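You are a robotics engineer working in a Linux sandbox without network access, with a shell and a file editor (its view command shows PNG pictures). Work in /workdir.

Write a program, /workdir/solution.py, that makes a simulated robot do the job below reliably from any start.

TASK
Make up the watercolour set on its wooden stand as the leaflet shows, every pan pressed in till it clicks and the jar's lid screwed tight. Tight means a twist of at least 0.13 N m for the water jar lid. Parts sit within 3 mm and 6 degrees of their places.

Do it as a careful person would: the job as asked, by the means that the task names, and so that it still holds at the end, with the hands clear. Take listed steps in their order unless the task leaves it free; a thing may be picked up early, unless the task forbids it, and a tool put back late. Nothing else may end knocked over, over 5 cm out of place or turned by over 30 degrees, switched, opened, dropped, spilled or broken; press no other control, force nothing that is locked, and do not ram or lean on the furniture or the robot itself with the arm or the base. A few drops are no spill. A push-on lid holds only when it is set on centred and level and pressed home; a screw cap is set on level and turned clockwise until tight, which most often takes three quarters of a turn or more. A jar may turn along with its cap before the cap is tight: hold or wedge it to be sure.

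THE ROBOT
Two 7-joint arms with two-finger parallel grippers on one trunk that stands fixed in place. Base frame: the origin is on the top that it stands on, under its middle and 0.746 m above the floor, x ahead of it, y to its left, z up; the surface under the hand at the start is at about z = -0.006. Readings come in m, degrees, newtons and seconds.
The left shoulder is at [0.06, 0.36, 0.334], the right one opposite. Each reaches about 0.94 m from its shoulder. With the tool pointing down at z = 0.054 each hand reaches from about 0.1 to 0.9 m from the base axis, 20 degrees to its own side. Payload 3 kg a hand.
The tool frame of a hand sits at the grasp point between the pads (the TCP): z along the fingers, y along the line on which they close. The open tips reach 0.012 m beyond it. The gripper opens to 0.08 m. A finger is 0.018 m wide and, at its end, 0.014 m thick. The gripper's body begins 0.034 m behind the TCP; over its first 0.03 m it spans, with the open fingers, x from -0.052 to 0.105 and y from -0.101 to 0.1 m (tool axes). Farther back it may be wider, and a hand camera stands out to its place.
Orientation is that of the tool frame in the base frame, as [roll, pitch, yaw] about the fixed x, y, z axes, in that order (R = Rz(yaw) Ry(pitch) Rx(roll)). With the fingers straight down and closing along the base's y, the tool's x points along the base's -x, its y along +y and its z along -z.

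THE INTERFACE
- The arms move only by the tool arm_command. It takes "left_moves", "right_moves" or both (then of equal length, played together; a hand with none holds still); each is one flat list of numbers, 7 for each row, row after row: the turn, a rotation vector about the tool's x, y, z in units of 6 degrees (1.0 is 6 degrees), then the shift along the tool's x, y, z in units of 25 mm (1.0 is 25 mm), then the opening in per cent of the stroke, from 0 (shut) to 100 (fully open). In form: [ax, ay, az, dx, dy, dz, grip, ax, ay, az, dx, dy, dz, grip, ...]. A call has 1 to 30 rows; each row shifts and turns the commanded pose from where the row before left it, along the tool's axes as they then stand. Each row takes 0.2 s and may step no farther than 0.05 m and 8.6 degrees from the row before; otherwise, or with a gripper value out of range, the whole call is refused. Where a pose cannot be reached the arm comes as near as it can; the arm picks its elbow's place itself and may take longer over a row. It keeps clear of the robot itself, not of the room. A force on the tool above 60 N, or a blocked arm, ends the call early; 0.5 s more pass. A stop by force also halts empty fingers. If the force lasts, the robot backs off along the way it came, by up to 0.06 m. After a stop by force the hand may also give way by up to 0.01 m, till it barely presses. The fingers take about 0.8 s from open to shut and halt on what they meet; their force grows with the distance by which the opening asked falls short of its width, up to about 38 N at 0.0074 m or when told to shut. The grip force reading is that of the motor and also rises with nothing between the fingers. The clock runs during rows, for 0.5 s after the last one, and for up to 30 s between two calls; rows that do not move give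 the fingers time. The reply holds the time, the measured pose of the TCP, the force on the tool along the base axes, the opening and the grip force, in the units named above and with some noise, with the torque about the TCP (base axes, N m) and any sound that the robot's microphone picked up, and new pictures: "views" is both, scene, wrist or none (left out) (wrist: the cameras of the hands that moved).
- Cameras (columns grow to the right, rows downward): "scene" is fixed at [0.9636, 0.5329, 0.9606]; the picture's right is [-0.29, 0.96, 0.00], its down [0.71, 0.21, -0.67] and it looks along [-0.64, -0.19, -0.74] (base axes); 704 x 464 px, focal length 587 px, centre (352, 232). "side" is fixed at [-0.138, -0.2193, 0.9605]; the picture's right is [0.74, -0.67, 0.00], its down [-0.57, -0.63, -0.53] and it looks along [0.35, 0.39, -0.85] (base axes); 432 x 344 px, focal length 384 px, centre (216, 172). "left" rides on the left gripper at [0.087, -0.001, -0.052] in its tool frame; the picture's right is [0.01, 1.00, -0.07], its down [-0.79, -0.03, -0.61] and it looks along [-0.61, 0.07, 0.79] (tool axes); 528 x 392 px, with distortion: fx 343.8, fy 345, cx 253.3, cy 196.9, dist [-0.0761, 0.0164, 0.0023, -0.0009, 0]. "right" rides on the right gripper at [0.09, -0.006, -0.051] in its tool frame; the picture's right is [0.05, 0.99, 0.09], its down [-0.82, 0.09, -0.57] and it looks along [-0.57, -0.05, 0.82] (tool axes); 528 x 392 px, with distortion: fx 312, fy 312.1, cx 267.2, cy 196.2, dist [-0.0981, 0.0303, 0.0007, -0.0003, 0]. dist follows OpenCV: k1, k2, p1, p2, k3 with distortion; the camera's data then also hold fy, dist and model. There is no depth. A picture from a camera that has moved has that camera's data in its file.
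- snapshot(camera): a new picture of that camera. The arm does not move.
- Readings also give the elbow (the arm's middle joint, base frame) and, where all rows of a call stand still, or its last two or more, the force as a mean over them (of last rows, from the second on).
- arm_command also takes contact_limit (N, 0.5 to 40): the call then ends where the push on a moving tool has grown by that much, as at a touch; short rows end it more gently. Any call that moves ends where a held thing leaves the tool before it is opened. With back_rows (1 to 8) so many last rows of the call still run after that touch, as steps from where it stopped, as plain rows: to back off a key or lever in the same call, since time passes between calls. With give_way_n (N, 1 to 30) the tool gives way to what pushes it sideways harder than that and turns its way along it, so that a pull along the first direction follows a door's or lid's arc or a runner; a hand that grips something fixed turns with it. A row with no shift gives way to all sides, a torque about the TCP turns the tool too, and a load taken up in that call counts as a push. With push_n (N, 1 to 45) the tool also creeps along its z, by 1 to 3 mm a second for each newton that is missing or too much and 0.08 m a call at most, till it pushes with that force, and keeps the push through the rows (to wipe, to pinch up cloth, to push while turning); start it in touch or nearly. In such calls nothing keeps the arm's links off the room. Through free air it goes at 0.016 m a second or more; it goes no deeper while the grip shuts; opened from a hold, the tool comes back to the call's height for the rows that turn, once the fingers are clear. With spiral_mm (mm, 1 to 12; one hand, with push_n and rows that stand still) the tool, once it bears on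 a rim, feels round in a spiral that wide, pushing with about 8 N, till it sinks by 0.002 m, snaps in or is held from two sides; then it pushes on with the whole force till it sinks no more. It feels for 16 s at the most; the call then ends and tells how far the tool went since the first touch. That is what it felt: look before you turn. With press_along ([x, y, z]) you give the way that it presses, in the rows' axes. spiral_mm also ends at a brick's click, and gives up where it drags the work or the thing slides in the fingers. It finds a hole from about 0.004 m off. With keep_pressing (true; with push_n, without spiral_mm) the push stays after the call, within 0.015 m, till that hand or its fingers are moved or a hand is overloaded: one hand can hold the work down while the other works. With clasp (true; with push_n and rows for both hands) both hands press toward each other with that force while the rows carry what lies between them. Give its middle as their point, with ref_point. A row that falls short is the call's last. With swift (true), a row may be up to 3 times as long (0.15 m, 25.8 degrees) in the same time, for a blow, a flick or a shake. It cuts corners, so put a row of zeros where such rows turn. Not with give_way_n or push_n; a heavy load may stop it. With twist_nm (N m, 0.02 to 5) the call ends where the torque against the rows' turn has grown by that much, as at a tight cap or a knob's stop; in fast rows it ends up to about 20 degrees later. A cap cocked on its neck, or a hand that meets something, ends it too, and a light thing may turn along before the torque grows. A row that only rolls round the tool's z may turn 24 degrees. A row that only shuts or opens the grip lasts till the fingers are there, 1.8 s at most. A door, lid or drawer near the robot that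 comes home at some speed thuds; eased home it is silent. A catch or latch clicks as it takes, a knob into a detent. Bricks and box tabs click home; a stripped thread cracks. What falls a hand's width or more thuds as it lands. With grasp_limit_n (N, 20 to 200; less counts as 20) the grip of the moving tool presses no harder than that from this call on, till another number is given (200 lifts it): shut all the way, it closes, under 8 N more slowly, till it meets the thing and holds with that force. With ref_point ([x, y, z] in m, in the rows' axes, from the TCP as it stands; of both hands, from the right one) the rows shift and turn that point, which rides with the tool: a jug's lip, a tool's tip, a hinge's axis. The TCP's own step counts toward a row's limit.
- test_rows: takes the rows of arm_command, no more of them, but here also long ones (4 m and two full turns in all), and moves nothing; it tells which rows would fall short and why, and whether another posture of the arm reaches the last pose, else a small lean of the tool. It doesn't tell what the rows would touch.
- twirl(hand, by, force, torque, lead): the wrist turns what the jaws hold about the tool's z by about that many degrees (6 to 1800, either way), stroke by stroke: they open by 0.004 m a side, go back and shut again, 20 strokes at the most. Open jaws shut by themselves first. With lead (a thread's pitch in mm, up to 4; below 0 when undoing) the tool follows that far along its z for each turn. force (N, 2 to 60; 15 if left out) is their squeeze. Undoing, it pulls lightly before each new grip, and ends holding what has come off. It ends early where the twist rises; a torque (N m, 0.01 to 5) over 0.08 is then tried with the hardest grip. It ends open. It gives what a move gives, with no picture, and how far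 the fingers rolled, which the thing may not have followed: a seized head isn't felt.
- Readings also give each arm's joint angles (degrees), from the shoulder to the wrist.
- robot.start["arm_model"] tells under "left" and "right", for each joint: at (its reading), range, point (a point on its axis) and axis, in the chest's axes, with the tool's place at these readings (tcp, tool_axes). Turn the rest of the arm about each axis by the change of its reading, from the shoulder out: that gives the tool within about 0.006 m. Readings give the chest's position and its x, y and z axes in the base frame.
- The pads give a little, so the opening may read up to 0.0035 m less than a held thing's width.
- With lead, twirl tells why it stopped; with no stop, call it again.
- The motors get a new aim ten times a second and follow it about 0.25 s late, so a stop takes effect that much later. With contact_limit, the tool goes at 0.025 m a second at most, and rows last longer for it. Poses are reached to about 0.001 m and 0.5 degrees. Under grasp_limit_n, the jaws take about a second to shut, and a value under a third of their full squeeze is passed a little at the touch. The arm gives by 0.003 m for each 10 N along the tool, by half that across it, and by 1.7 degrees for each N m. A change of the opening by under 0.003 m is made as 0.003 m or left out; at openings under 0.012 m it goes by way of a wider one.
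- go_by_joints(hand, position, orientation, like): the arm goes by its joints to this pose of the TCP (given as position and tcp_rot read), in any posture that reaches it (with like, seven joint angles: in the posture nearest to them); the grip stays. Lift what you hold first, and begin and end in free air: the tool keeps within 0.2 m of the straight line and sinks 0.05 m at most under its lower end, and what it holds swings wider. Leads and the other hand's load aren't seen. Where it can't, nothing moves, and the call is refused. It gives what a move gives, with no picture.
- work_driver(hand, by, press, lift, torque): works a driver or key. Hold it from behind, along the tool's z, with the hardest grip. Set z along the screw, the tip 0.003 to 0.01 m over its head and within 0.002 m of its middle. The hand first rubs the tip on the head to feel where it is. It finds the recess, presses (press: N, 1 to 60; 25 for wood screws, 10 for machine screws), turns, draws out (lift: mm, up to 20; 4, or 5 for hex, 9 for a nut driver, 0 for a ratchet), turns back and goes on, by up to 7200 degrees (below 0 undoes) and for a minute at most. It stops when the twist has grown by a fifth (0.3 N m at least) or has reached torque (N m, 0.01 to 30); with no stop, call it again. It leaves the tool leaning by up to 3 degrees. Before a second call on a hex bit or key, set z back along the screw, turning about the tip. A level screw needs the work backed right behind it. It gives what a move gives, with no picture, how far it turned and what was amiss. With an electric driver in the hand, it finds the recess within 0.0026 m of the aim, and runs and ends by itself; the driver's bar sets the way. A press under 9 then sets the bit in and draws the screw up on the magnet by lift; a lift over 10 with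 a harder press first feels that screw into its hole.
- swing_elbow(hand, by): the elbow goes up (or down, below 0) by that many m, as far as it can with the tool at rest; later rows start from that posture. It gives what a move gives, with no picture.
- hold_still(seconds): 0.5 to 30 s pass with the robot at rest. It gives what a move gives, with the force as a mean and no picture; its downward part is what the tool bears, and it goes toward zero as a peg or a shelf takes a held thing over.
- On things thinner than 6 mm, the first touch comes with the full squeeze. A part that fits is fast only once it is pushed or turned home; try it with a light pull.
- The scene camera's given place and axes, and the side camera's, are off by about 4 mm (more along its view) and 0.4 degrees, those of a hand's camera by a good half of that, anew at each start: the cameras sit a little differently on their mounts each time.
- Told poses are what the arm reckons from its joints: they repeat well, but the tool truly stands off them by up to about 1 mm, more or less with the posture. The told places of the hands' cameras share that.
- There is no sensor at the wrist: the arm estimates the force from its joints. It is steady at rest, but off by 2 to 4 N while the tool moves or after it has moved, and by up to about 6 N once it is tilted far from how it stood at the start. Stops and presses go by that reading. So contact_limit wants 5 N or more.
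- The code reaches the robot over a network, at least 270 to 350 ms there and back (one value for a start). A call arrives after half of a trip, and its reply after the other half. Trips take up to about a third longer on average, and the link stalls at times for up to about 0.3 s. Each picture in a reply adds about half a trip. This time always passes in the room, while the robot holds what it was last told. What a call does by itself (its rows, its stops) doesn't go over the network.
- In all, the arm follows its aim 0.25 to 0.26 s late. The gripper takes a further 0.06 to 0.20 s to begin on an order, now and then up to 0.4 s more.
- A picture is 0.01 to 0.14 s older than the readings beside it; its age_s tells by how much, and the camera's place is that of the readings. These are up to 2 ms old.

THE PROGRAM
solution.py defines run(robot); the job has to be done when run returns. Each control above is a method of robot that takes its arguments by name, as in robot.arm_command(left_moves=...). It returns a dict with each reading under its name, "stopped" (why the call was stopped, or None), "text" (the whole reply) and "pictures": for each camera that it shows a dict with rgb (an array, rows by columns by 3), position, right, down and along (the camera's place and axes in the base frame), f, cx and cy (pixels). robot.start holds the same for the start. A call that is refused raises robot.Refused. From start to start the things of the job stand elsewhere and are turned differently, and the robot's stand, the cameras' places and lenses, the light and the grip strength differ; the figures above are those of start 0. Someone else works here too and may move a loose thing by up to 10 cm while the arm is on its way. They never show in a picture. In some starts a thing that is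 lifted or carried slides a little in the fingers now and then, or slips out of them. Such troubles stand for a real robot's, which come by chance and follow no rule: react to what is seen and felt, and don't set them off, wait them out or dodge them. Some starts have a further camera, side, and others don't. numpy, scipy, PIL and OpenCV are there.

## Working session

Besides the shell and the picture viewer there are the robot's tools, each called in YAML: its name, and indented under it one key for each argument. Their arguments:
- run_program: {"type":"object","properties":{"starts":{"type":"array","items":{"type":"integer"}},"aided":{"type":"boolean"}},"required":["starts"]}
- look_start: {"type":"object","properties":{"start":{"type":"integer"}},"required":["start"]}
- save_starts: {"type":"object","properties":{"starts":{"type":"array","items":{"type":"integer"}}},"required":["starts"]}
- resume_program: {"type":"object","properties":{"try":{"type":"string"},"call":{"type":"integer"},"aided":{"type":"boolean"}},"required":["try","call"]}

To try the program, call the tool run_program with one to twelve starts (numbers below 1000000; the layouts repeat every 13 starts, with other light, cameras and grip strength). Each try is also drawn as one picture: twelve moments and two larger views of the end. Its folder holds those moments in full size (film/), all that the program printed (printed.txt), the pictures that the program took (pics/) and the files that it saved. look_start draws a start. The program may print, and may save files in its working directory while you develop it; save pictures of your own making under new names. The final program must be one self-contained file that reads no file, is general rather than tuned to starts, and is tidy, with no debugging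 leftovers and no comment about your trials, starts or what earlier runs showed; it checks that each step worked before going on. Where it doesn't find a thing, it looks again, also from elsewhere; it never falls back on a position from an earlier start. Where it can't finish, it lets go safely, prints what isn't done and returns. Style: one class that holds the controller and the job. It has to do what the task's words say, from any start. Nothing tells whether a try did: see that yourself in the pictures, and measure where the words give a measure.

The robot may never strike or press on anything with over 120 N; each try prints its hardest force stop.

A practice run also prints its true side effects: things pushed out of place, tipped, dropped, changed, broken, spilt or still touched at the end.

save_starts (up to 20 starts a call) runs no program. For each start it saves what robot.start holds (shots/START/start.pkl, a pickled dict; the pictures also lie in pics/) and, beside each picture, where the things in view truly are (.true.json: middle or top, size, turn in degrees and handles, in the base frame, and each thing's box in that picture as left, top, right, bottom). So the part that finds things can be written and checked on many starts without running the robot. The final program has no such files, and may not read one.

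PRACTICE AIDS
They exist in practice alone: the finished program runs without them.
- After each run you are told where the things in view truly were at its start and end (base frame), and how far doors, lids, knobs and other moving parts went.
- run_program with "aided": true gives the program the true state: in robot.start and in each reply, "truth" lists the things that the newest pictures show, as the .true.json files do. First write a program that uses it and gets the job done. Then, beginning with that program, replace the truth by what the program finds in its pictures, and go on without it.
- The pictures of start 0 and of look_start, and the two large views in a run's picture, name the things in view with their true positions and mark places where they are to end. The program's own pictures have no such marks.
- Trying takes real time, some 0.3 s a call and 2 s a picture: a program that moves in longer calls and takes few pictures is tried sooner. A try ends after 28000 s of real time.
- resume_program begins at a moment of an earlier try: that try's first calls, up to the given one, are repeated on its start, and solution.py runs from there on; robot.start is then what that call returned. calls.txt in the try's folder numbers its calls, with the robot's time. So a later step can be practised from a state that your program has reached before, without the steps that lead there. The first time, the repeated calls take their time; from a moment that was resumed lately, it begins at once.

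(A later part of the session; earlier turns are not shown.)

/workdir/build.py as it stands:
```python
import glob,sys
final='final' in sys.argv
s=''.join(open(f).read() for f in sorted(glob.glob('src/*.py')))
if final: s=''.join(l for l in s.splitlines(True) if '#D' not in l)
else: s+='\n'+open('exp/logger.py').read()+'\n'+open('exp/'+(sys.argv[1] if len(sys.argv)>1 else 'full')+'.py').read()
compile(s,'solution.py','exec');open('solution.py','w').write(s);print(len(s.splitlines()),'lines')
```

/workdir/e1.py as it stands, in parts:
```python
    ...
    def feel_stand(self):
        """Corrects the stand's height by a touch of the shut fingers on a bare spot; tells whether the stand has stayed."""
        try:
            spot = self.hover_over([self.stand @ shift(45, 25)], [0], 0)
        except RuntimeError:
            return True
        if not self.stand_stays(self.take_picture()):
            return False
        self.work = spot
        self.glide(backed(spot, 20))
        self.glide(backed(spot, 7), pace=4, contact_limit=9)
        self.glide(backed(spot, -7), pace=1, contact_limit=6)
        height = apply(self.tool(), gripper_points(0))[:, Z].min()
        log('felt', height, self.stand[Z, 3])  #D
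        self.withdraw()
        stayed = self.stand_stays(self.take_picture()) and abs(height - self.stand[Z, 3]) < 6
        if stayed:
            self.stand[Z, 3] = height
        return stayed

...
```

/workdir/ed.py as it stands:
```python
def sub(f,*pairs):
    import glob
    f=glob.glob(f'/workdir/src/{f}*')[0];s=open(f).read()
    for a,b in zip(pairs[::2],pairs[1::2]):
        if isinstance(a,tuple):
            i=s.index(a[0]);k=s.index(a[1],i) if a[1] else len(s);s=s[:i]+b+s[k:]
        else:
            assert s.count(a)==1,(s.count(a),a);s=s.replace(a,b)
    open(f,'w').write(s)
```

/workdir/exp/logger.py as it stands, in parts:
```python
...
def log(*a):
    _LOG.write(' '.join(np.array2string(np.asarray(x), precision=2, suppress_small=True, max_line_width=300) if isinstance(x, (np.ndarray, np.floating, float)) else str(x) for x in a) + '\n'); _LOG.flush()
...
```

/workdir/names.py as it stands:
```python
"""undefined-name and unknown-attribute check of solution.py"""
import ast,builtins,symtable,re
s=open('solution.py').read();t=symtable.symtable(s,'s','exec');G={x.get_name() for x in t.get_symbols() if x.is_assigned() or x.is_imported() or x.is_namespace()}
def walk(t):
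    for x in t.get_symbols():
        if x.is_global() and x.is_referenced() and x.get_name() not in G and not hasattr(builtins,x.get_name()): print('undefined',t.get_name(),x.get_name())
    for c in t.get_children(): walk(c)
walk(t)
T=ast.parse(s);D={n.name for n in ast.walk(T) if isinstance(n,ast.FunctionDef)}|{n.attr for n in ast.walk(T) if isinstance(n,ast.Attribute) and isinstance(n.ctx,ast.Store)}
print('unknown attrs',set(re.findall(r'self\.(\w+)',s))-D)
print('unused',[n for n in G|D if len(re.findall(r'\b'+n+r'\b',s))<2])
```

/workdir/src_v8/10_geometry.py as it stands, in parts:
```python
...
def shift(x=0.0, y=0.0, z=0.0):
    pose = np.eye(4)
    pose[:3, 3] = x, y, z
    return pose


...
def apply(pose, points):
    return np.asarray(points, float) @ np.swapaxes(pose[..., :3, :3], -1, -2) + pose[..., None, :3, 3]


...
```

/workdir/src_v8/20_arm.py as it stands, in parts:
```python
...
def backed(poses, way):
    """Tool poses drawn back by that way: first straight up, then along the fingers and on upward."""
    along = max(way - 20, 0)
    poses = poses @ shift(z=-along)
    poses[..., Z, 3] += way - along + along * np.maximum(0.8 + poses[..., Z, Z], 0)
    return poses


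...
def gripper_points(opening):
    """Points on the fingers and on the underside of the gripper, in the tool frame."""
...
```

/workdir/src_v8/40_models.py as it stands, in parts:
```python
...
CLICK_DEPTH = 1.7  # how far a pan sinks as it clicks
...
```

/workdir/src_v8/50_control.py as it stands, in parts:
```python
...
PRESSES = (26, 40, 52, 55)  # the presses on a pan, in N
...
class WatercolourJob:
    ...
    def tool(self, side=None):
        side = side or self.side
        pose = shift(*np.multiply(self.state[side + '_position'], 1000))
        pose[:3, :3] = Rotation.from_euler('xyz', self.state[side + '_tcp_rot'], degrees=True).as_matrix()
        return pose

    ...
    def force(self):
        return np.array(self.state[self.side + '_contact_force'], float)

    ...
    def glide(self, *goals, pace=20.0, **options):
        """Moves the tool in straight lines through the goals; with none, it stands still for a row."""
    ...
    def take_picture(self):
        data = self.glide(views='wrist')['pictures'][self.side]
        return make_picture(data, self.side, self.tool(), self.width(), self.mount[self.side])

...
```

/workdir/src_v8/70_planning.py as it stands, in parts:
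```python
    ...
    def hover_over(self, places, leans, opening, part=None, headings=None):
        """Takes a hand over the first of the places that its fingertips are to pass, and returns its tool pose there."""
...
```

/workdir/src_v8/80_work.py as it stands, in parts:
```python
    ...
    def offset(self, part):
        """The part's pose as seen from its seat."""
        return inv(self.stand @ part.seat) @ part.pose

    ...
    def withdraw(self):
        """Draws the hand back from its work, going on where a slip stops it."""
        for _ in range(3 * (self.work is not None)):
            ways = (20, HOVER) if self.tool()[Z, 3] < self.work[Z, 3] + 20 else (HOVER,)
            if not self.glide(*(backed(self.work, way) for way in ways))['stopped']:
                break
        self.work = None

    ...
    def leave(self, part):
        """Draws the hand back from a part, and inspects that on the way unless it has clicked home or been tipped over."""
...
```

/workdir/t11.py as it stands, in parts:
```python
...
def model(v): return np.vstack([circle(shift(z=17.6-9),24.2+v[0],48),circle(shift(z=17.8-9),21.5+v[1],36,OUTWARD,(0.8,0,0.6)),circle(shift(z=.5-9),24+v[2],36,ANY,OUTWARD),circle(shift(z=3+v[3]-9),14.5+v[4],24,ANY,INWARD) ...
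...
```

```bash
cd /workdir && python - <<'E'
s=open('e1.py').read()
s=s.replace('''        try:
            spot = self.hover_over([self.stand @ shift(45, 25)], [0], 0)''','''        stand = self.stand
        try:
            spot = self.hover_over([stand @ shift(45, 25)], [0], 0)''')
s=s.replace('''        height = apply(self.tool(), gripper_points(0))[:, Z].min()
        log('felt', height, self.stand[Z, 3])  #D
        self.withdraw()
        stayed = self.stand_stays(self.take_picture()) and abs(height - self.stand[Z, 3]) < 6
        if stayed:
            self.stand[Z, 3] = height
''','''        rise = apply(self.tool(), gripper_points(0))[:, Z].min() - stand[Z, 3]
        log('felt', rise + stand[Z, 3], stand[Z, 3])  #D
        self.withdraw()
        stayed = self.stand_stays(self.take_picture()) and abs(rise) < 6
        if stayed:
            self.stand = shift(z=rise) @ stand
''')
s+='''
sub('60', "fast=model.name not in ('pan', 'lid'), tries=0, mirages=[]))", "fast=model.name not in ('pan', 'lid'), tries=0, mirages=[], sounds=[]))")
sub('50', "        self.sounds = []\\n", "        self.sounds = []  # what has been heard in the work on a part since that was last put down\\n")
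sub('80', "        self.sounds.clear()\\n", "        self.sounds = part.sounds\\n",
 "        lid, rises = part.kind.name == 'lid', {}\\n", "        self.sounds.clear()\\n        lid, rises = part.kind.name == 'lid', {}\\n",
 """        self.glide(backed(self.work, 2), pace=5)
        self.leave(part)
""", """        firm = abs(self.force()[Z]) > PRESSES[-1] - 10
        self.glide(backed(self.work, 2), pace=5)
        self.leave(part)
        if firm and part.seated and part.tries > 3 and self.offset(part)[Z, 3] < CLICK_DEPTH / 2:
            part.fast = True  # it is all the way down and stays silent, so it has clicked in the work on a neighbour
""")
'''
open('e1.py','w').write(s)
E
PYTHONPATH=. python e1.py && python build.py full && python names.py; diff -r src src_v8 | grep -c '^[<>]'; sed -n '/def feel_stand/,/def track_stand/p' src/60*
```

```text
1899 lines
unknown attrs set()
unused ['resumed', '__getattr__', '_SHOTS']
67
    def feel_stand(self):
        """Corrects the stand's height by a touch of the shut fingers on a bare spot; tells whether the stand has stayed."""
        stand = self.stand
        try:
            spot = self.hover_over([stand @ shift(45, 25)], [0], 0)
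        except RuntimeError:
            return True
        if not self.stand_stays(self.take_picture()):
            return False
        self.work = spot
        self.glide(backed(spot, 20))
        self.glide(backed(spot, 7), pace=4, contact_limit=9)
        self.glide(backed(spot, -7), pace=1, contact_limit=6)
        rise = apply(self.tool(), gripper_points(0))[:, Z].min() - stand[Z, 3]
        log('felt', rise + stand[Z, 3], stand[Z, 3])  #D
        self.withdraw()
        stayed = self.stand_stays(self.take_picture()) and abs(rise) < 6
        if stayed:
            self.stand = shift(z=rise) @ stand
        return stayed

    def measure_stand(self, side):
        """Calibrates a hand's camera on the stand from close by, and begins anew if the stand is moved meanwhile."""
        for _ in range(3):
            pictures = []
            outward = heading_of(shift(*self.stand[:3, 3] - SHOULDER[:3, 3] * [1, -SIDES[side], 1]), 3)
            for x, distance, swing, lean in ((0, 260, 0, 25), (-50, 190, 80, 0), (50, 190, -80, 0)):
                headings = outward + swing + np.array([0, -20, 20])
                picture = self.view((self.stand @ shift(x, -25))[:3, 3], distance, [side], headings, (lean, 12, 35, 50))
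                if picture:
                    pictures = pictures * self.stand_stays(picture, 3) + [picture]
            if not pictures:
                return
            self.calibrate(pictures, 3, 0.005)
            if self.feel_stand():
                self.calibrate(pictures, 0.1, 0.001)
                return

    def track_stand(self, pictures, height_spread=0.4):
```

run_program:
  starts: [231,240,241,242,243,244]

```text
start 231: the program ran to its end; ended at 1561 s after 721 calls; force stops 0; side effects: none; picture: runs/039_start231/film.png
truly, at the start (base frame, m): wooden paint stand middle [0.28, 0.138, 0.01], turned -96.0 degrees; mixing dish middle [0.099, 0.024, 0.003], turned 12.0 degrees; mixing dish middle [0.308, -0.175, 0.003], turned -11.0 degrees; square water jar middle [0.039, -0.223, 0.017], turned -81.0 degrees; block eraser middle [0.171, -0.14, 0.002], turned -31.0 degrees; red round brush middle [0.477, -0.202, 0.014], turned -93.0 degrees; blue wash brush middle [0.394, -0.197, 0.014], turned -93.0 degrees; yellow sketching pencil middle [0.436, -0.197, 0.014], turned -93.0 degrees; white paint pan middle [0.329, 0.351, 0.009], turned -94.0 degrees; yellow paint pan middle [0.269, 0.407, 0.009], turned -94.0 degrees; grey paint pan middle [0.332, 0.403, 0.009], turned -94.0 degrees; red paint pan middle [0.336, 0.455, 0.009], turned -94.0 degrees; pink paint pan middle [0.276, 0.511, 0.009], turned -94.0 degrees; orange paint pan middle [0.396, 0.399, 0.009], turned -94.0 degrees; blue paint pan middle [0.265, 0.355, 0.009], turned -94.0 degrees; green paint pan middle [0.339, 0.507, 0.009], turned -94.0 degrees
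truly, at the end (base frame, m): wooden paint stand middle [0.281, 0.138, 0.01], turned -96.0 degrees; mixing dish middle [0.262, 0.019, 0.016], turned -8.0 degrees; mixing dish middle [0.199, 0.025, 0.016], turned 37.0 degrees; square water jar middle [0.333, 0.011, 0.03], turned 173.0 degrees; block eraser middle [0.234, 0.09, 0.015], turned -96.0 degrees; red round brush middle [0.319, 0.194, 0.025], turned -96.0 degrees; blue wash brush middle [0.345, 0.19, 0.025], turned -96.0 degrees; yellow sketching pencil middle [0.373, 0.189, 0.025], turned -96.0 degrees; white paint pan middle [0.283, 0.276, 0.014], turned -96.0 degrees; yellow paint pan middle [0.28, 0.248, 0.014], turned -96.0 degrees; grey paint pan middle [0.277, 0.221, 0.014], turned -96.0 degrees; red paint pan middle [0.274, 0.193, 0.014], turned 84.0 degrees; pink paint pan middle [0.271, 0.166, 0.014], turned 84.0 degrees; orange paint pan middle [0.268, 0.139, 0.014], turned -96.0 degrees; blue paint pan middle [0.225, 0.282, 0.014], turned -96.0 degrees; green paint pan middle [0.222, 0.254, 0.014], turned 84.0 degrees
The watercolour set is made up.

start 240: the program ran to its end; ended at 1453 s after 651 calls; force stops 0; side effects: none; picture: runs/039_start240/film.png
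truly, at the start (base frame, m): wooden paint stand middle [0.265, 0.2, 0.01], turned -84.0 degrees; mixing dish middle [0.181, -0.022, 0.003], turned -16.0 degrees; mixing dish middle [0.1, -0.091, 0.003], turned 11.0 degrees; square water jar middle [0.182, -0.118, 0.017], turned -52.0 degrees; block eraser middle [0.306, -0.056, 0.002], turned 25.0 degrees; red round brush middle [0.469, -0.077, 0.014], turned -92.0 degrees; blue wash brush middle [0.385, -0.073, 0.014], turned -92.0 degrees; yellow sketching pencil middle [0.427, -0.073, 0.014], turned -92.0 degrees; white paint pan middle [0.238, 0.433, 0.009], turned -81.0 degrees; yellow paint pan middle [0.166, 0.475, 0.009], turned -81.0 degrees; orange paint pan middle [0.293, 0.495, 0.009], turned -81.0 degrees; red paint pan middle [0.221, 0.537, 0.009], turned -81.0 degrees; pink paint pan middle [0.15, 0.579, 0.009], turned -81.0 degrees; green paint pan middle [0.213, 0.588, 0.009], turned -81.0 degrees; blue paint pan middle [0.174, 0.423, 0.009], turned -81.0 degrees; grey paint pan middle [0.23, 0.485, 0.009], turned -81.0 degrees
truly, at the end (base frame, m): wooden paint stand middle [0.287, 0.18, 0.01], turned -84.0 degrees; mixing dish middle [0.23, 0.051, 0.015], turned -57.0 degrees; mixing dish middle [0.294, 0.058, 0.015], turned 43.0 degrees; square water jar middle [0.365, 0.065, 0.03], turned -174.0 degrees; block eraser middle [0.25, 0.124, 0.014], turned -84.0 degrees; red round brush middle [0.314, 0.243, 0.024], turned -84.0 degrees; blue wash brush middle [0.341, 0.245, 0.024], turned -84.0 degrees; yellow sketching pencil middle [0.369, 0.249, 0.024], turned -84.0 degrees; white paint pan middle [0.261, 0.317, 0.014], turned 96.0 degrees; yellow paint pan middle [0.264, 0.289,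 0.014], turned 96.0 degrees; orange paint pan middle [0.267, 0.261, 0.014], turned -84.0 degrees; red paint pan middle [0.269, 0.234, 0.014], turned 96.0 degrees; pink paint pan middle [0.272, 0.206, 0.014], turned 96.0 degrees; green paint pan middle [0.275, 0.178, 0.014], turned -84.0 degrees; blue paint pan middle [0.202, 0.311, 0.014], turned -84.0 degrees; grey paint pan middle [0.205, 0.283, 0.014], turned -85.0 degrees
The watercolour set is made up.

start 241: the program ran to its end; ended at 1361 s after 656 calls; force stops 0; side effects: none; picture: runs/039_start241/film.png
truly, at the start (base frame, m): wooden paint stand middle [0.308, -0.163, 0.008], turned -97.0 degrees; mixing dish middle [0.184, -0.391, 0.001], turned -2.0 degrees; mixing dish middle [0.229, -0.468, 0.001], turned -2.0 degrees; square water jar middle [0.302, -0.583, 0.015], turned -101.0 degrees; block eraser middle [0.286, -0.393, 0.0], turned 7.0 degrees; red round brush middle [0.461, -0.517, 0.012], turned -98.0 degrees; blue wash brush middle [0.376, -0.505, 0.012], turned -98.0 degrees; yellow sketching pencil middle [0.419, -0.509, 0.012], turned -98.0 degrees; white paint pan middle [0.272, 0.1, 0.007], turned -93.0 degrees; yellow paint pan middle [0.213, 0.155, 0.007], turned -93.0 degrees; grey paint pan middle [0.275, 0.151, 0.007], turned -93.0 degrees; red paint pan middle [0.278, 0.201, 0.007], turned -93.0 degrees; pink paint pan middle [0.219, 0.256, 0.007], turned -93.0 degrees; green paint pan middle [0.281, 0.252, 0.007], turned -93.0 degrees; blue paint pan middle [0.21, 0.104, 0.007], turned -93.0 degrees; teal paint pan middle [0.334, 0.097, 0.007], turned -93.0 degrees
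truly, at the end (base frame, m): wooden paint stand middle [0.309, -0.165, 0.008], turned -97.0 degrees; mixing dish middle [0.288, -0.288, 0.014], turned -33.0 degrees; mixing dish middle [0.223, -0.28, 0.014], turned -15.0 degrees; square water jar middle [0.361, -0.296, 0.028], turned -99.0 degrees; block eraser middle [0.261, -0.213, 0.013], turned 83.0 degrees; red round brush middle [0.35, -0.108, 0.023], turned -97.0 degrees; blue wash brush middle [0.377, -0.113, 0.023], turned -97.0 degrees; yellow sketching pencil middle [0.405, -0.115, 0.023], turned -97.0 degrees; white paint pan middle [0.313, -0.023, 0.012], turned -97.0 degrees; yellow paint pan middle [0.31, -0.051, 0.012], turned -97.0 degrees; grey paint pan middle [0.306, -0.08, 0.012], turned -97.0 degrees; red paint pan middle [0.303, -0.108, 0.012], turned 83.0 degrees; pink paint pan middle [0.3, -0.136, 0.012], turned 83.0 degrees; green paint pan middle [0.296, -0.164, 0.012], turned -97.0 degrees; blue paint pan middle [0.254, -0.016, 0.012], turned -97.0 degrees; teal paint pan middle [0.25, -0.044, 0.012], turned -97.0 degrees
The watercolour set is made up.

start 242: the program ran to its end; ended at 1630 s after 762 calls; force stops 0; side effects: none; picture: runs/039_start242/film.png
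truly, at the start (base frame, m): wooden paint stand middle [0.253, 0.217, 0.006], turned -135.0 degrees; mixing dish middle [0.016, 0.137, 0.0], turned -16.0 degrees; mixing dish middle [0.075, 0.065, 0.0], turned -68.0 degrees; square water jar middle [-0.089, 0.03, 0.013], turned -162.0 degrees; block eraser middle [0.145, -0.003, -0.001], turned -53.0 degrees; red round brush middle [0.188, -0.195, 0.01], turned -167.0 degrees; blue wash brush middle [0.17, -0.119, 0.01], turned -167.0 degrees; yellow sketching pencil middle [0.181, -0.157, 0.01], turned -167.0 degrees; white paint pan middle [0.359, 0.45, 0.005], turned -147.0 degrees; yellow paint pan middle [0.367, 0.528, 0.005], turned -147.0 degrees; teal paint pan middle [0.393, 0.399, 0.005], turned -147.0 degrees; red paint pan middle [0.442, 0.505, 0.005], turned -147.0 degrees; pink paint pan middle [0.45, 0.583, 0.005], turned -147.0 degrees; purple paint pan middle [0.518, 0.481, 0.005], turned -147.0 degrees; blue paint pan middle [0.325, 0.501, 0.005], turned -147.0 degrees; green paint pan middle [0.484, 0.532, 0.005], turned -147.0 degrees
truly, at the end (base frame, m): wooden paint stand middle [0.278, 0.194, 0.006], turned -136.0 degrees; mixing dish middle [0.193, 0.12, 0.011], turned 94.0 degrees; mixing dish middle [0.152, 0.164, 0.011], turned -144.0 degrees; square water jar middle [0.239, 0.072, 0.025], turned 132.0 degrees; block eraser middle [0.216, 0.189, 0.01], turned -136.0 degrees; red round brush middle [0.339, 0.21, 0.02], turned -137.0 degrees; blue wash brush middle [0.356, 0.191, 0.02], turned -136.0 degrees; yellow sketching pencil middle [0.375, 0.174, 0.02], turned -136.0 degrees; white paint pan middle [0.363, 0.291, 0.01], turned -136.0 degrees; yellow paint pan middle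 [0.345, 0.273, 0.01], turned -137.0 degrees; teal paint pan middle [0.326, 0.255, 0.01], turned -136.0 degrees; red paint pan middle [0.307, 0.237, 0.01], turned -137.0 degrees; pink paint pan middle [0.289, 0.22, 0.01], turned -136.0 degrees; purple paint pan middle [0.27, 0.202, 0.01], turned -136.0 degrees; blue paint pan middle [0.326, 0.33, 0.01], turned -136.0 degrees; green paint pan middle [0.307, 0.312, 0.01], turned -137.0 degrees
The watercolour set is made up.

start 243: the program ran to its end; ended at 1372 s after 632 calls; force stops 0; side effects: none; picture: runs/039_start243/film.png
truly, at the start (base frame, m): wooden paint stand middle [0.289, -0.155, 0.008], turned -92.0 degrees; mixing dish middle [0.074, -0.243, 0.001], turned 6.0 degrees; mixing dish middle [0.19, -0.392, 0.001], turned -25.0 degrees; square water jar middle [0.12, -0.468, 0.015], turned -97.0 degrees; block eraser middle [0.263, -0.414, 0.0], turned 7.0 degrees; red round brush middle [0.413, -0.47, 0.012], turned -94.0 degrees; blue wash brush middle [0.329, -0.465, 0.012], turned -94.0 degrees; yellow sketching pencil middle [0.37, -0.465, 0.012], turned -94.0 degrees; white paint pan middle [0.274, 0.113, 0.007], turned -107.0 degrees; yellow paint pan middle [0.223, 0.189, 0.007], turned -107.0 degrees; purple paint pan middle [0.393, 0.26, 0.007], turned -107.0 degrees; red paint pan middle [0.308, 0.225, 0.007], turned -107.0 degrees; pink paint pan middle [0.256, 0.301, 0.007], turned -107.0 degrees; orange paint pan middle [0.36, 0.148, 0.007], turned -107.0 degrees; blue paint pan middle [0.206, 0.133, 0.007], turned -107.0 degrees; teal paint pan middle [0.343, 0.092, 0.007], turned -107.0 degrees
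truly, at the end (base frame, m): wooden paint stand middle [0.289, -0.154, 0.008], turned -93.0 degrees; mixing dish middle [0.278, -0.277, 0.014], turned -128.0 degrees; mixing dish middle [0.213, -0.274, 0.014], turned 11.0 degrees; square water jar middle [0.35, -0.279, 0.028], turned 86.0 degrees; block eraser middle [0.245, -0.205, 0.013], turned 87.0 degrees; red round brush middle [0.325, -0.096, 0.023], turned -93.0 degrees; blue wash brush middle [0.352, -0.098, 0.023], turned -93.0 degrees; yellow sketching pencil middle [0.38, -0.097, 0.023], turned -93.0 degrees; white paint pan middle [0.283, -0.015, 0.012], turned -93.0 degrees; yellow paint pan middle [0.281, -0.043, 0.012], turned -93.0 degrees; purple paint pan middle [0.28, -0.071, 0.012], turned -92.0 degrees; red paint pan middle [0.279, -0.099, 0.012], turned 87.0 degrees; pink paint pan middle [0.278, -0.127, 0.012], turned -93.0 degrees; orange paint pan middle [0.277, -0.154, 0.012], turned -93.0 degrees; blue paint pan middle [0.224, -0.013, 0.012], turned -93.0 degrees; teal paint pan middle [0.223, -0.041, 0.012], turned -93.0 degrees
The watercolour set is made up.

start 244: the program ran to its end; ended at 1700 s after 746 calls; force stops 0; side effects: none; picture: runs/039_start244/film.png
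truly, at the start (base frame, m): wooden paint stand middle [0.28, 0.138, 0.01], turned -96.0 degrees; mixing dish middle [0.099, 0.024, 0.003], turned 12.0 degrees; mixing dish middle [0.308, -0.175, 0.003], turned -11.0 degrees; square water jar middle [0.039, -0.223, 0.017], turned -81.0 degrees; block eraser middle [0.171, -0.14, 0.002], turned -31.0 degrees; red round brush middle [0.477, -0.202, 0.014], turned -93.0 degrees; blue wash brush middle [0.394, -0.197, 0.014], turned -93.0 degrees; yellow sketching pencil middle [0.436, -0.197, 0.014], turned -93.0 degrees; white paint pan middle [0.329, 0.351, 0.009], turned -94.0 degrees; yellow paint pan middle [0.269, 0.407, 0.009], turned -94.0 degrees; grey paint pan middle [0.332, 0.403, 0.009], turned -94.0 degrees; red paint pan middle [0.336, 0.455, 0.009], turned -94.0 degrees; pink paint pan middle [0.276, 0.511, 0.009], turned -94.0 degrees; orange paint pan middle [0.396, 0.399, 0.009], turned -94.0 degrees; blue paint pan middle [0.265, 0.355, 0.009], turned -94.0 degrees; green paint pan middle [0.339, 0.507, 0.009], turned -94.0 degrees
truly, at the end (base frame, m): wooden paint stand middle [0.304, 0.12, 0.01], turned -96.0 degrees; mixing dish middle [0.287, 0.001, 0.016], turned -9.0 degrees; mixing dish middle [0.221, 0.006, 0.016], turned -36.0 degrees; square water jar middle [0.356, -0.007, 0.03], turned 174.0 degrees; block eraser middle [0.256, 0.072, 0.015], turned -96.0 degrees; red round brush middle [0.342, 0.175, 0.025], turned -96.0 degrees; blue wash brush middle [0.369, 0.171, 0.025], turned -96.0 degrees; yellow sketching pencil middle [0.396, 0.171, 0.025], turned -96.0 degrees; white paint pan middle [0.305, 0.257, 0.014], turned -96.0 degrees; yellow paint pan middle [0.302,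 0.23, 0.014], turned -96.0 degrees; grey paint pan middle [0.299, 0.203, 0.014], turned -96.0 degrees; red paint pan middle [0.297, 0.175, 0.014], turned 84.0 degrees; pink paint pan middle [0.294, 0.148, 0.014], turned 84.0 degrees; orange paint pan middle [0.291, 0.12, 0.014], turned -96.0 degrees; blue paint pan middle [0.247, 0.263, 0.014], turned -96.0 degrees; green paint pan middle [0.244, 0.236, 0.014], turned 84.0 degrees
The watercolour set is made up.
```

```bash
cd /workdir && cat tr.py | head -30 && python tr.py <<'E'
231: stand [0.281, 0.138, 0.01], turned -96 dish [0.262, 0.019, 0.016], turned 0 dish [0.199, 0.025, 0.016], turned 0 jar [0.333, 0.011, 0.03], turned 0 eraser [0.234, 0.09, 0.015], turned 0 round brush [0.319, 0.194, 0.025], turned 0 wash brush [0.345, 0.19, 0.025], turned 0 s pencil [0.373, 0.189, 0.025], turned 0 pan [0.283, 0.276, 0.014], turned 0 pan [0.268, 0.139, 0.014], turned 0 pan [0.225, 0.282, 0.014], turned 0
240: stand [0.287, 0.18, 0.01], turned -84 dish [0.23, 0.051, 0.015], turned 0 dish [0.294, 0.058, 0.015], turned 0 jar [0.365, 0.065, 0.03], turned 0 eraser [0.25, 0.124, 0.014], turned 0 round brush [0.314, 0.243, 0.024], turned 0 wash brush [0.341, 0.245, 0.024], turned 0 s pencil [0.369, 0.249, 0.024], turned 0 pan [0.261, 0.317, 0.014], turned 0 pan [0.275, 0.178, 0.014], turned 0 pan [0.202, 0.311, 0.014], turned 0
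241: stand [0.309, -0.165, 0.008], turned -97 dish [0.288, -0.288, 0.014], turned 0 dish [0.223, -0.28, 0.014], turned 0 jar [0.361, -0.296, 0.028], turned 0 eraser [0.261, -0.213, 0.013], turned 0 round brush [0.35, -0.108, 0.023], turned 0 wash brush [0.377, -0.113, 0.023], turned 0 s pencil [0.405, -0.115, 0.023], turned 0 pan [0.313, -0.023, 0.012], turned 0 pan [0.296, -0.164, 0.012], turned 0 pan [0.254, -0.016, 0.012], turned 0
242: stand [0.278, 0.194, 0.006], turned -136 dish [0.193, 0.12, 0.011], turned 0 dish [0.152, 0.164, 0.011], turned 0 jar [0.239, 0.072, 0.025], turned 0 eraser [0.216, 0.189, 0.01], turned 0 round brush [0.339, 0.21, 0.02], turned 0 wash brush [0.356, 0.191, 0.02], turned 0 s pencil [0.375, 0.174, 0.02], turned 0 pan [0.363, 0.291, 0.01], turned 0 pan [0.27, 0.202, 0.01], turned 0 pan [0.326, 0.33, 0.01], turned 0
243: stand [0.289, -0.154, 0.008], turned -93 dish [0.278, -0.277, 0.014], turned 0 dish [0.213, -0.274, 0.014], turned 0 jar [0.35, -0.279, 0.028], turned 0 eraser [0.245, -0.205, 0.013], turned 0 round brush [0.325, -0.096, 0.023], turned 0 wash brush [0.352, -0.098, 0.023], turned 0 s pencil [0.38, -0.097, 0.023], turned 0 pan [0.283, -0.015, 0.012], turned 0 pan [0.277, -0.154, 0.012], turned 0 pan [0.224, -0.013, 0.012], turned 0
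244: stand [0.304, 0.12, 0.01], turned -96 dish [0.287, 0.001, 0.016], turned 0 dish [0.221, 0.006, 0.016], turned 0 jar [0.356, -0.007, 0.03], turned 0 eraser [0.256, 0.072, 0.015], turned 0 round brush [0.342, 0.175, 0.025], turned 0 wash brush [0.369, 0.171, 0.025], turned 0 s pencil [0.396, 0.171, 0.025], turned 0 pan [0.305, 0.257, 0.014], turned 0 pan [0.291, 0.12, 0.014], turned 0 pan [0.247, 0.263, 0.014], turned 0
E
for r in runs/039*; do echo $r; grep -h "felt" $r/log.txt | awk '{printf "%.1f ", $2-$3}'; echo "clicks $(grep -c "'snap'" $r/log.txt) drops $(grep -c 'left the tool' $r/log.txt)"; grep -h "TROUBLE" $r/log.txt | cut -c9-70 | sort | uniq -c; grep -h "NIP\|TWIRL\|SLID" $r/log.txt | cut -c1-110; done
```

```text
"""errors of the true end places (pasted on stdin, one 'at the end' line for each start)"""
import sys,re,numpy as np
from scipy.optimize import least_squares
W=[(-132+26.5*i,y) for y in(-12,-68) for i in range(6)]
for l in sys.stdin:
    T=[(n.strip(),np.array([float(x),float(y)])*1000,float(a)) for n,x,y,a in re.findall(r'([a-z ]+?) (?:middle )?\[(\S+), (\S+), \S+\], turned (\S+)',l)]
    if not T:continue
    def loc(v,p):
        a=np.radians(v[2]);return (p-v[:2])@np.array([[np.cos(a),-np.sin(a)],[np.sin(a),np.cos(a)]])
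    def err(v,n,p):
        c=W if 'pan' in n else [(116,-67),(116,-5)] if 'dish' in n else [{'stand':(0,0),'jar':(116,63),'eraser':(50,-40),'pencil':(-58,82.5),'brush':(-56.3,57 if 'wash' in n else 31.5)}[n.split()[-1]]]
        return min((loc(v,p)-np.multiply(q,v[3]) for q in c),key=np.linalg.norm)
    v=least_squares(lambda v:np.concatenate([err(v,n,p) for n,p,_ in T if 'brush' not in n and 'pencil' not in n]),[*T[0][1],T[0][2],1.02]).x
    print(l[:4],v.round(2),'others max %.1f'%max(np.linalg.norm(err(v,n,p)) for n,p,_ in T if 'brush' not in n and 'pencil' not in n),*[n.split()[-2]+str(err(v,n,p).round(1)) for n,p,_ in T if 'brush' in n or 'pencil' in n])
231: [280.72 137.94 -96.1    1.04] others max 0.9 round[-1.2 -0.7] wash[-0.  -0.9] s[-0.2  0.5]
240: [287.19 179.95 -84.27   1.05] others max 0.9 round[-0.8 -0.2] wash[-0.1  0.1] s[0.5 1.5]
241: [ 309.02 -165.02  -96.9     1.07] others max 0.9 round[-1.3  0.1] wash[0.5 0.2] s[0.9 1. ]
242: [ 278.25  194.07 -136.5     0.97] others max 0.4 round[-0.4 -0.3] wash[0.4 0.4] s[-0.   1.1]
243: [ 289.21 -154.52  -92.58    1.05] others max 0.8 round[-0.8 -0.1] wash[0.  0.1] s[-0.5  1.2]
244: [303.37 119.52 -95.83   1.04] others max 1.3 round[-0.6  0.1] wash[0.6 0.8] s[-0.4  1.2]
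runs/039_start231
0.0 -1.9 clicks 12 drops 0
NIP 2.4 -0.11 0.15 -0.01
NIP 19.2 -0.01 0.35 -0.01
NIP 21.6 -0.01 0.28 -0.13
TWIRL True 5.84 5.72
runs/039_start240
1.0 0.6 clicks 12 drops 0
      1 the grey pan is no longer there
      1 the hand does not get there
SLID white pan [ 27.4  -12.22   0.  ] [ 26.1 -12.8  -0.4] [-3.9  2.3  1.6] 8.3
SLID grey pan [ -8.6  -11.56   0.  ] [ -8.5 -10.7  -0.4] [2.2 4.7 0.1] 8.3
NIP 7.6 -0.03 0.23 0.04
NIP 14. 0.04 0.35 0.08
TWIRL True 5.58 5.78
runs/039_start241
1.0 0.3 clicks 12 drops 0
NIP 13.6 0.07 0.38 -0.1
NIP 15.2 -0.1 0.24 0.08
NIP 16.4 0.08 0.39 -0.07
TWIRL True 6.54 5.89
runs/039_start242
0.3 -1.4 clicks 12 drops 1
      1 the arm has no clear way
      1 the arm refuses the way
      1 the arm was stopped on its way
      1 the white dish is no longer there
SLID brown pan [ 21.11 -21.32   0.  ] [ 20.8 -20.6   0. ] [-2.5  3.4  2. ] 7.8
NIP 14.8 0. 0.38 0.02
NIP 16. 0.02 0.39 0.03
TWIRL True 5.62 5.34
runs/039_start243
1.2 0.3 clicks 12 drops 0
NIP 2.8 -0.07 0.41 -0.2
NIP 4.8 -0.2 0.33 -0.34
TWIRL True 5.02 5.79
runs/039_start244
-0.5 -1.1 clicks 12 drops 1
      1 the pink pan slipped out of the grip
SLID green pan [ 24.25 -17.67   0.  ] [ 23.2 -17.1  -0.5] [-2.1  1.6 -0.9] 8.1
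NIP 15.2 -0.09 0.37 -0.06
NIP 16.4 -0.06 0.35 -0.06
TWIRL True 6.55 5.71
```

View /workdir/runs/039_start231/film.png

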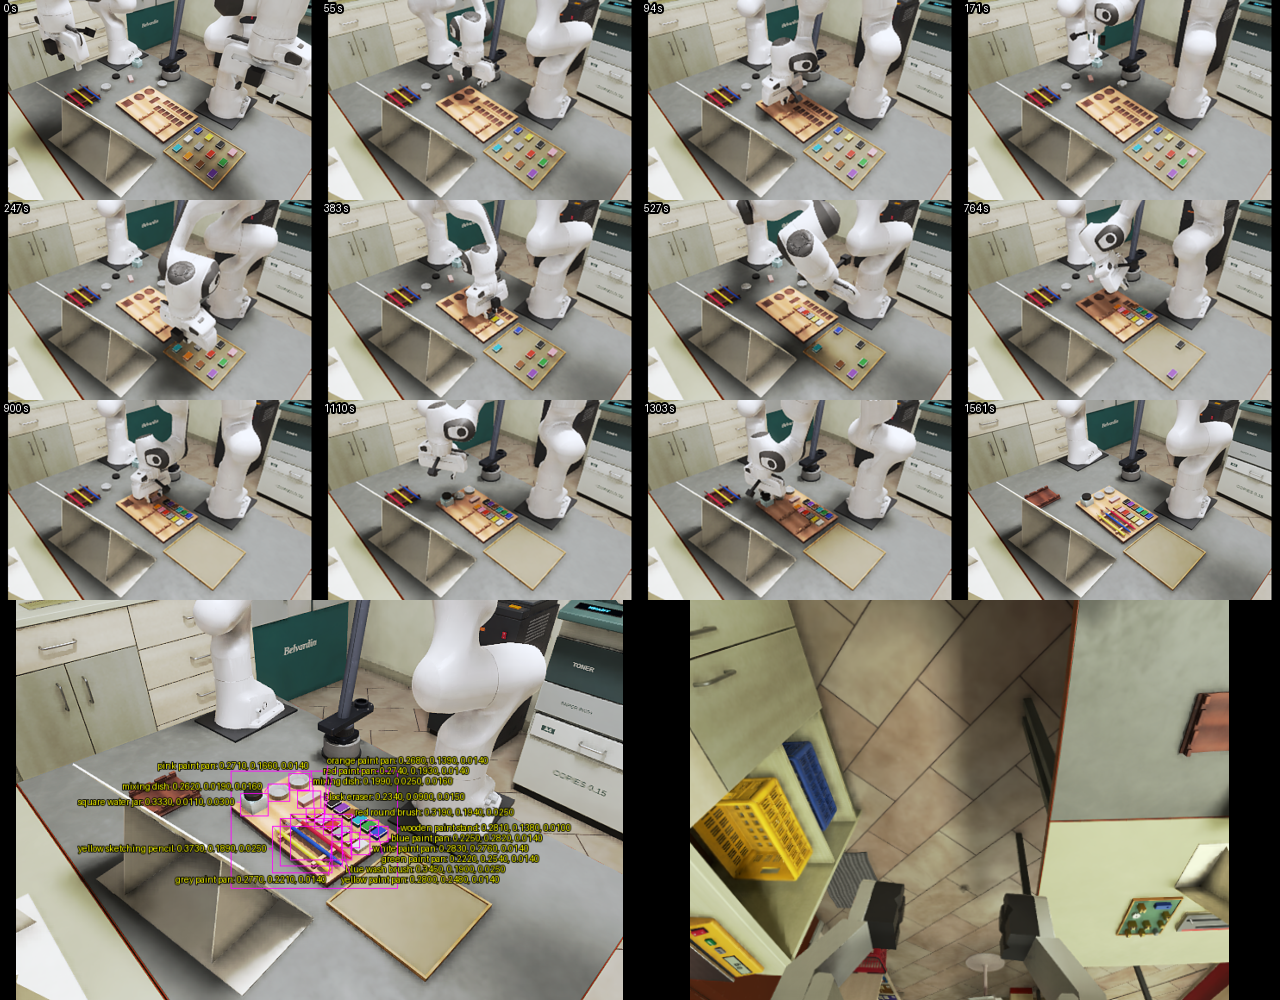

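```bash
cd /workdir && grep -oh "'heard': '[^']*'" runs/03[5-9]*/log.txt | sort | uniq -c; python build.py final && python names.py; grep -n -i "log(\|dump(\|#D\|traceback\|pickle\|open(\|truth\|start [0-9]\|trial" solution.py; awk 'length>135' solution.py | wc -l; python -m pyflakes solution.py 2>&1 | head; sed -n 1,232p solution.py
```

```text
    384 'heard': 'snap'
      8 'heard': 'thud'
1827 lines
unknown attrs set()
unused ['__init__']
755:    costs += ((np.log(gain / light) / doubt) ** 2 + (sheen / gain / 50) ** 2 + (hue / 0.12) ** 2).ravel()
0
python3.13: No module named pyflakes
"""Makes up the watercolour set on its wooden stand as the leaflet shows.

Lengths are in millimetres and angles in degrees; a pose is a 4 x 4 matrix in the base frame.
"""
from contextlib import suppress
from itertools import islice
from types import SimpleNamespace as Record

import cv2
import numpy as np
from scipy.ndimage import gaussian_filter1d, minimum_filter1d
from scipy.optimize import linear_sum_assignment
from scipy.sparse.csgraph import dijkstra
from scipy.spatial.transform import Rotation

# ---------------------------------------------------------------- geometry

X, Y, Z = range(3)
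norm = np.linalg.norm
inv = np.linalg.inv


def shift(x=0.0, y=0.0, z=0.0):
    pose = np.eye(4)
    pose[:3, 3] = x, y, z
    return pose


def turn(axis, degrees):
    """A turn about a coordinate axis; an array of angles gives an array of poses."""
    angle = np.radians(degrees)
    pose = np.zeros(np.shape(angle) + (4, 4))
    i, j = (axis + 1) % 3, (axis + 2) % 3
    pose[..., axis, axis] = pose[..., 3, 3] = 1
    pose[..., i, i] = pose[..., j, j] = np.cos(angle)
    pose[..., j, i] = np.sin(angle)
    pose[..., i, j] = -pose[..., j, i]
    return pose


def to_pose(vector):
    """The pose of a shift and a rotation vector."""
    pose = shift(*vector[:3])
    pose[:3, :3] = cv2.Rodrigues(np.radians(vector[3:6]))[0]
    return pose


def to_vector(pose):
    return np.r_[pose[:3, 3], Rotation.from_matrix(pose[:3, :3]).as_rotvec(degrees=True)]


def turn_of(pose):
    return shift(*-pose[:3, 3]) @ pose


def apply(pose, points):
    return np.asarray(points, float) @ np.swapaxes(pose[..., :3, :3], -1, -2) + pose[..., None, :3, 3]


def heading_of(pose, axis=X):
    return np.degrees(np.arctan2(pose[Y, axis], pose[X, axis]))


def tilt_of(pose):
    return np.degrees(np.arccos(np.clip(pose[Z, Z], -1, 1)))


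def solid(pose, half=(0, 0, 0), radius=0.0, pad=0.0):
    """A box about a pose, widened by radius around its z and by pad all round."""
    return np.r_[inv(pose)[:3].ravel(), half, radius, pad]


def padded(solids, pad):
    return [np.r_[one[:-1], one[-1] + pad] for one in solids]


def distances(points, solids):
    """Signed distances from points (..., 3) to each solid."""
    solids = np.asarray(solids, np.float32)
    flat = np.reshape(points, (-1, 3)).astype(np.float32)
    x, y, z = (np.abs(flat @ solids[:, 4 * i:4 * i + 3].T + solids[:, 4 * i + 3]) - solids[:, 12 + i]
               for i in (X, Y, Z))

    def corner(a, b):
        return np.sqrt(np.maximum(a, 0) ** 2 + np.maximum(b, 0) ** 2) + np.minimum(np.maximum(a, b), 0)

    gaps = corner(corner(x, y) - solids[:, 15], z) - solids[:, 16]
    return gaps.reshape(np.shape(points)[:-1] + (len(solids),))


def clearance(centres, radii, solids, far=60.0):
    """The least gap between each set of balls (..., n, 3) and the solids, counted up to far."""
    low, high = centres.reshape(-1, 3).min(0), centres.reshape(-1, 3).max(0)
    near = distances((low + high) / 2, solids) < norm(high - low) / 2 + np.max(radii) + far
    gaps = distances(centres, np.asarray(solids)[near]).min(-1, initial=1e4) - radii
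    return np.minimum(gaps.min(-1), far)


# ---------------------------------------------------------------- the robot's shape and reach

SIDES = {'left': 1, 'right': -1}
OTHER = {'left': 'right', 'right': 'left'}
MIRROR = np.outer([1, -1, 1, 1], [1, -1, 1, 1])  # the left arm is the right one's mirror image
SHOULDER = shift(60, -360, 334)
UPPER_ARM, FOREARM, WRIST = (82.5, 0, 316), (-82.5, 0, 384), (-88, 0, 207)
JOINT_RANGE = np.array([[-164, 164], [-99, 99], [-164, 164], [28, 172], [-164, 164], [-8, 179], [-209, 119]])
JOINT_COMFORT = np.array([25, 15, 25, 12, 25, 20, 20])
PARKED = np.array([-60.0, -38, 0, 128, 0, 90, -45])
STROKE = 80.0
LENS = shift(89, 0, -52) @ turn(Y, -32)  # about where a hand camera sits, z into its free view

# Balls (x, y, z, radius) that cover the links from the shoulder to the wrist, in the links' frames.
LINK_BALLS = [np.array(balls, float) for balls in (
    [(0, 55, 0, 72), (0, -55, 0, 72), (0, 0, 100, 65), (0, 0, 170, 60)],
    [(-82, 0, -80, 60), (-40, 30, -30, 60), (0, 55, 0, 60)],
    [(0, -55, 0, 60), (-45, -30, 40, 60), (-82, 0, 95, 60)],
    [(0, 0, -230, 58), (0, 25, -180, 50), (0, 60, -130, 35), (0, 80, -80, 33), (0, 75, 0, 55)],
    [(0, 0, 0, 56), (-44, 0, 0, 50), (-88, 0, -35, 52), (-88, 0, 15, 52)])]
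HAND_BALLS = np.array([(0, 0, -140, 47), (-38, -38, -125, 35), (-35, 0, -60, 23), (60, 0, -75, 15), (97, 0, -65, 25)]
                      + [(0, y, z, 30) for y in (-76, -40, 0, 40, 76) for z in (-62, -92)], float)
ARM_RADII = np.vstack(LINK_BALLS + [HAND_BALLS])[:, 3]
UPPER_BALLS, LOWER_BALLS, WRIST_BALLS = slice(0, 4), slice(4, 21), slice(14, None)

MAST = [solid(shift(0, 0, 15), (0, 0, 30), 52), solid(shift(0, 0, 65), (0, 0, 22), 40),
        solid(shift(-23, 0, 97), (92, 28, 11)), solid(shift(-87, 0, 104), (0, 0, 17), 30),
        solid(shift(-3, 0, 100) @ turn(Y, -14) @ shift(z=450), (0, 0, 450), 19)]
FEET = {side: [solid(shift(60, 360 * sign, 60), (0, 0, 70), 76), solid(shift(60, 360 * sign, 200), (0, 0, 70), 64),
               solid(shift(-25, 360 * sign, 40), (45, 70, 50), 25)] for side, sign in SIDES.items()}
BERTHS = [solid(shift(65, 354 * sign, 90), (0, 0, 60), 95) for sign in SIDES.values()]  # the controller lets no hand in
PLATES = [solid(shift(25, 355 * sign, -20), (135, 96, 20)) for sign in SIDES.values()]


def tool_pose(point, heading, lean=0.0):
    """Fingers down with the hand camera looking toward heading; lean raises the camera's side."""
    return shift(*point) @ turn(Z, heading) @ turn(Y, 180 + np.asarray(lean))


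def tips_at(height, heading, lean, roll=0, over=(0, 0, 8)):
    """The tool pose that has a point of the tool over the origin and the fingertips down at that height."""
    pose = tool_pose((0, 0, 0), heading) @ turn(X, roll) @ turn(Y, lean) @ inv(shift(*over))
    return shift(z=height - apply(pose, [(-9, 0, 12), (9, 0, 12)])[:, Z].min()) @ pose


def backed(poses, way):
    """Tool poses drawn back by that way: first straight up, then along the fingers and on upward."""
    along = max(way - 20, 0)
    poses = poses @ shift(z=-along)
    poses[..., Z, 3] += way - along + along * np.maximum(0.8 + poses[..., Z, Z], 0)
    return poses


def viewing(target, distance, heading, lean):
    """The tool pose at which the hand camera looks at the target from that distance."""
    return tool_pose(target, heading, lean) @ shift(*-LENS[:3, 3] - distance * LENS[:3, Z])


def link_frames(side, joints):
    """The frames of the five links and of the tool for postures (..., 7)."""
    q = np.moveaxis(np.asarray(joints, float), -1, 0)
    frames = [SHOULDER @ turn(Z, q[0]) @ turn(Y, q[1])]
    for step in (turn(Z, q[2]) @ shift(*UPPER_ARM), turn(Y, q[3]), shift(*FOREARM) @ turn(Z, q[4]),
                 turn(Y, q[5]), shift(*WRIST) @ turn(Z, q[6])):
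        frames.append(frames[-1] @ step)
    return frames if side == 'right' else [frame * MIRROR for frame in frames]


def arm_balls(side, frames):
    flip = [1, -SIDES[side], 1]
    return np.concatenate([apply(frame, balls[:, :3] * flip)
                           for frame, balls in zip(frames, LINK_BALLS + [HAND_BALLS])], -2)


def self_clearance(balls):
    gaps = norm(balls[..., UPPER_BALLS, None, :] - balls[..., None, WRIST_BALLS, :], axis=-1)
    return (gaps - ARM_RADII[UPPER_BALLS, None] - ARM_RADII[WRIST_BALLS]).min((-1, -2))


def gripper_points(opening):
    """Points on the fingers and on the underside of the gripper, in the tool frame."""
    fingers = [(x, sign * (opening / 2 + y), z) for sign in (-1, 1) for x in (-9, -3, 3, 9)
               for z, thick in ((12, 14), (2, 14), (-8, 15), (-20, 21)) for y in (0, thick / 2, thick)]
    body = [(x, y, z) for y in np.linspace(-101, 101, 13) for x, z in ((-16, -34), (16, -34), (-29, -62), (29, -62))]
    cameras = [(x, y, z) for y in (-18, 0, 18) for x, z in ((-35, -36), (-52, -42), (80, -48), (105, -42), (120, -62))]
    return np.array(fingers + body + cameras, float)


def postures(side, poses):
    """Postures (..., n, 7) that give each tool pose, over a sweep of the last joint; NaN where there is none."""
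    poses = np.asarray(poses) if side == 'right' else np.asarray(poses) * MIRROR
    q7 = np.arange(-206.0, 118, 3)
    wrist = inv(SHOULDER) @ poses[..., None, :, :] @ (turn(Z, -q7) @ inv(shift(*WRIST)))
    reach = np.einsum('...ij,...i->...j', wrist[..., :3, :3], wrist[..., :3, 3])
    upper, fore = norm(UPPER_ARM), norm(FOREARM)
    upper_angle, fore_angle = np.arctan2(UPPER_ARM[X], UPPER_ARM[Z]), np.arctan2(FOREARM[X], FOREARM[Z])
    found = []
    with np.errstate(invalid='ignore', divide='ignore'):
        bend = np.arccos(((reach ** 2).sum(-1) - upper ** 2 - fore ** 2) / (2 * upper * fore))
        q4 = np.degrees(bend + upper_angle - fore_angle)
        across = upper * np.sin(fore_angle - bend) + FOREARM[X]
        along = upper * np.cos(fore_angle - bend) + FOREARM[Z]
        swivel = np.arcsin(-reach[..., Y] / across)
        for twist in (swivel, np.copysign(np.pi, swivel) - swivel):
            q6 = np.degrees(np.arctan2(across * np.cos(twist), along) - np.arctan2(reach[..., X], reach[..., Z]))
            q5, q6 = np.degrees(twist), (q6 + 90) % 360 - 90
            r = wrist @ turn(Y, -q6) @ turn(Z, -q5) @ turn(Y, -q4)
            for sign in (1, -1):
                q1 = np.degrees(np.arctan2(sign * r[..., Y, Z], sign * r[..., X, Z]))
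                q2 = np.degrees(sign * np.arccos(r[..., Z, Z]))
                q3 = np.degrees(np.arctan2(sign * r[..., Z, Y], -sign * r[..., Z, X]))
                found.append(np.stack([q1, q2, q3, q4, q5, q6, q7 + 0 * q1], -1))
    found = np.concatenate(found, -2)
    found[~((found > JOINT_RANGE[:, 0] + 1.5) & (found < JOINT_RANGE[:, 1] - 1.5)).all(-1)] = np.nan
    return found


def strain(joints):
    """How awkward postures are: near the joints' ends or with the elbow swung out."""
    margin = np.minimum(joints - JOINT_RANGE[:, 0], JOINT_RANGE[:, 1] - joints)
    cost = 4 * (np.maximum(1 - margin / JOINT_COMFORT, 0) ** 2).sum(-1)
    cost += (joints[..., 4] / 80) ** 2 + (joints[..., 2] / 90) ** 2 + np.maximum(1 - joints[..., 3] / 70, 0)
    cost += 4 * np.sin(np.radians(joints[..., 1:3])).prod(-1) ** 2
    return np.nan_to_num(cost, nan=np.inf)


def crowding(gap, least, ample):
    """A cost that is nil for an ample gap and infinite under the least one."""
    return np.where(gap < least, np.inf, 3 * np.maximum((ample - gap) / (ample - least), 0) ** 2)


# ---------------------------------------------------------------- pictures and edge models

# An edge model has one row for each sample: its point, the edge's direction, the normal of the face that shows it,
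```

```bash
cd /workdir && python ev.py runs/039_start240 runs/039_start242 | grep "<\|==" | cut -c1-420
```

```text
== runs/039_start240
#251 570s grey pan l47 <grey pan is no longer there> found[231, 572, 9] c1#263
#263 600s grey pan l47 <hand does not get there>
#490 1084s black lid l0 g-1.56 i-0.2 ok(-0.6,-0.1,-0.1) NIP 7.6 -0.03 0.23 0.04 NIP 14. 0.04 0.35 0.08 <TWIRL True 5.58 5.78> ok(0.6,0.6,-6.1)
== runs/039_start242
#326 690s brown pan l36 g-1.06 DROP <arm was stopped on its way> found[616, 570, -2] c3#341
#463 976s white dish r36 <white dish is no longer there> found[157, 18, 0] c4#475
#493 1039s white dish r12 refused refused refused refused refused refused refused refused refused refused <arm refuses way>
#535 1105s t blue jar r47 t36.5 <arm has no clear way>
#577 1227s black lid r36 g-2.23 i4.77 i5.37 i5.27 i4.87 i5.57 i5.27 i5.37 i0.67 ok(-0.4,-0.9,0.5) NIP 14.8 0. 0.38 0.02 NIP 16. 0.02 0.39 0.03 <TWIRL True 5.62 5.34> ok(0.5,-0.4,-4.7)
```

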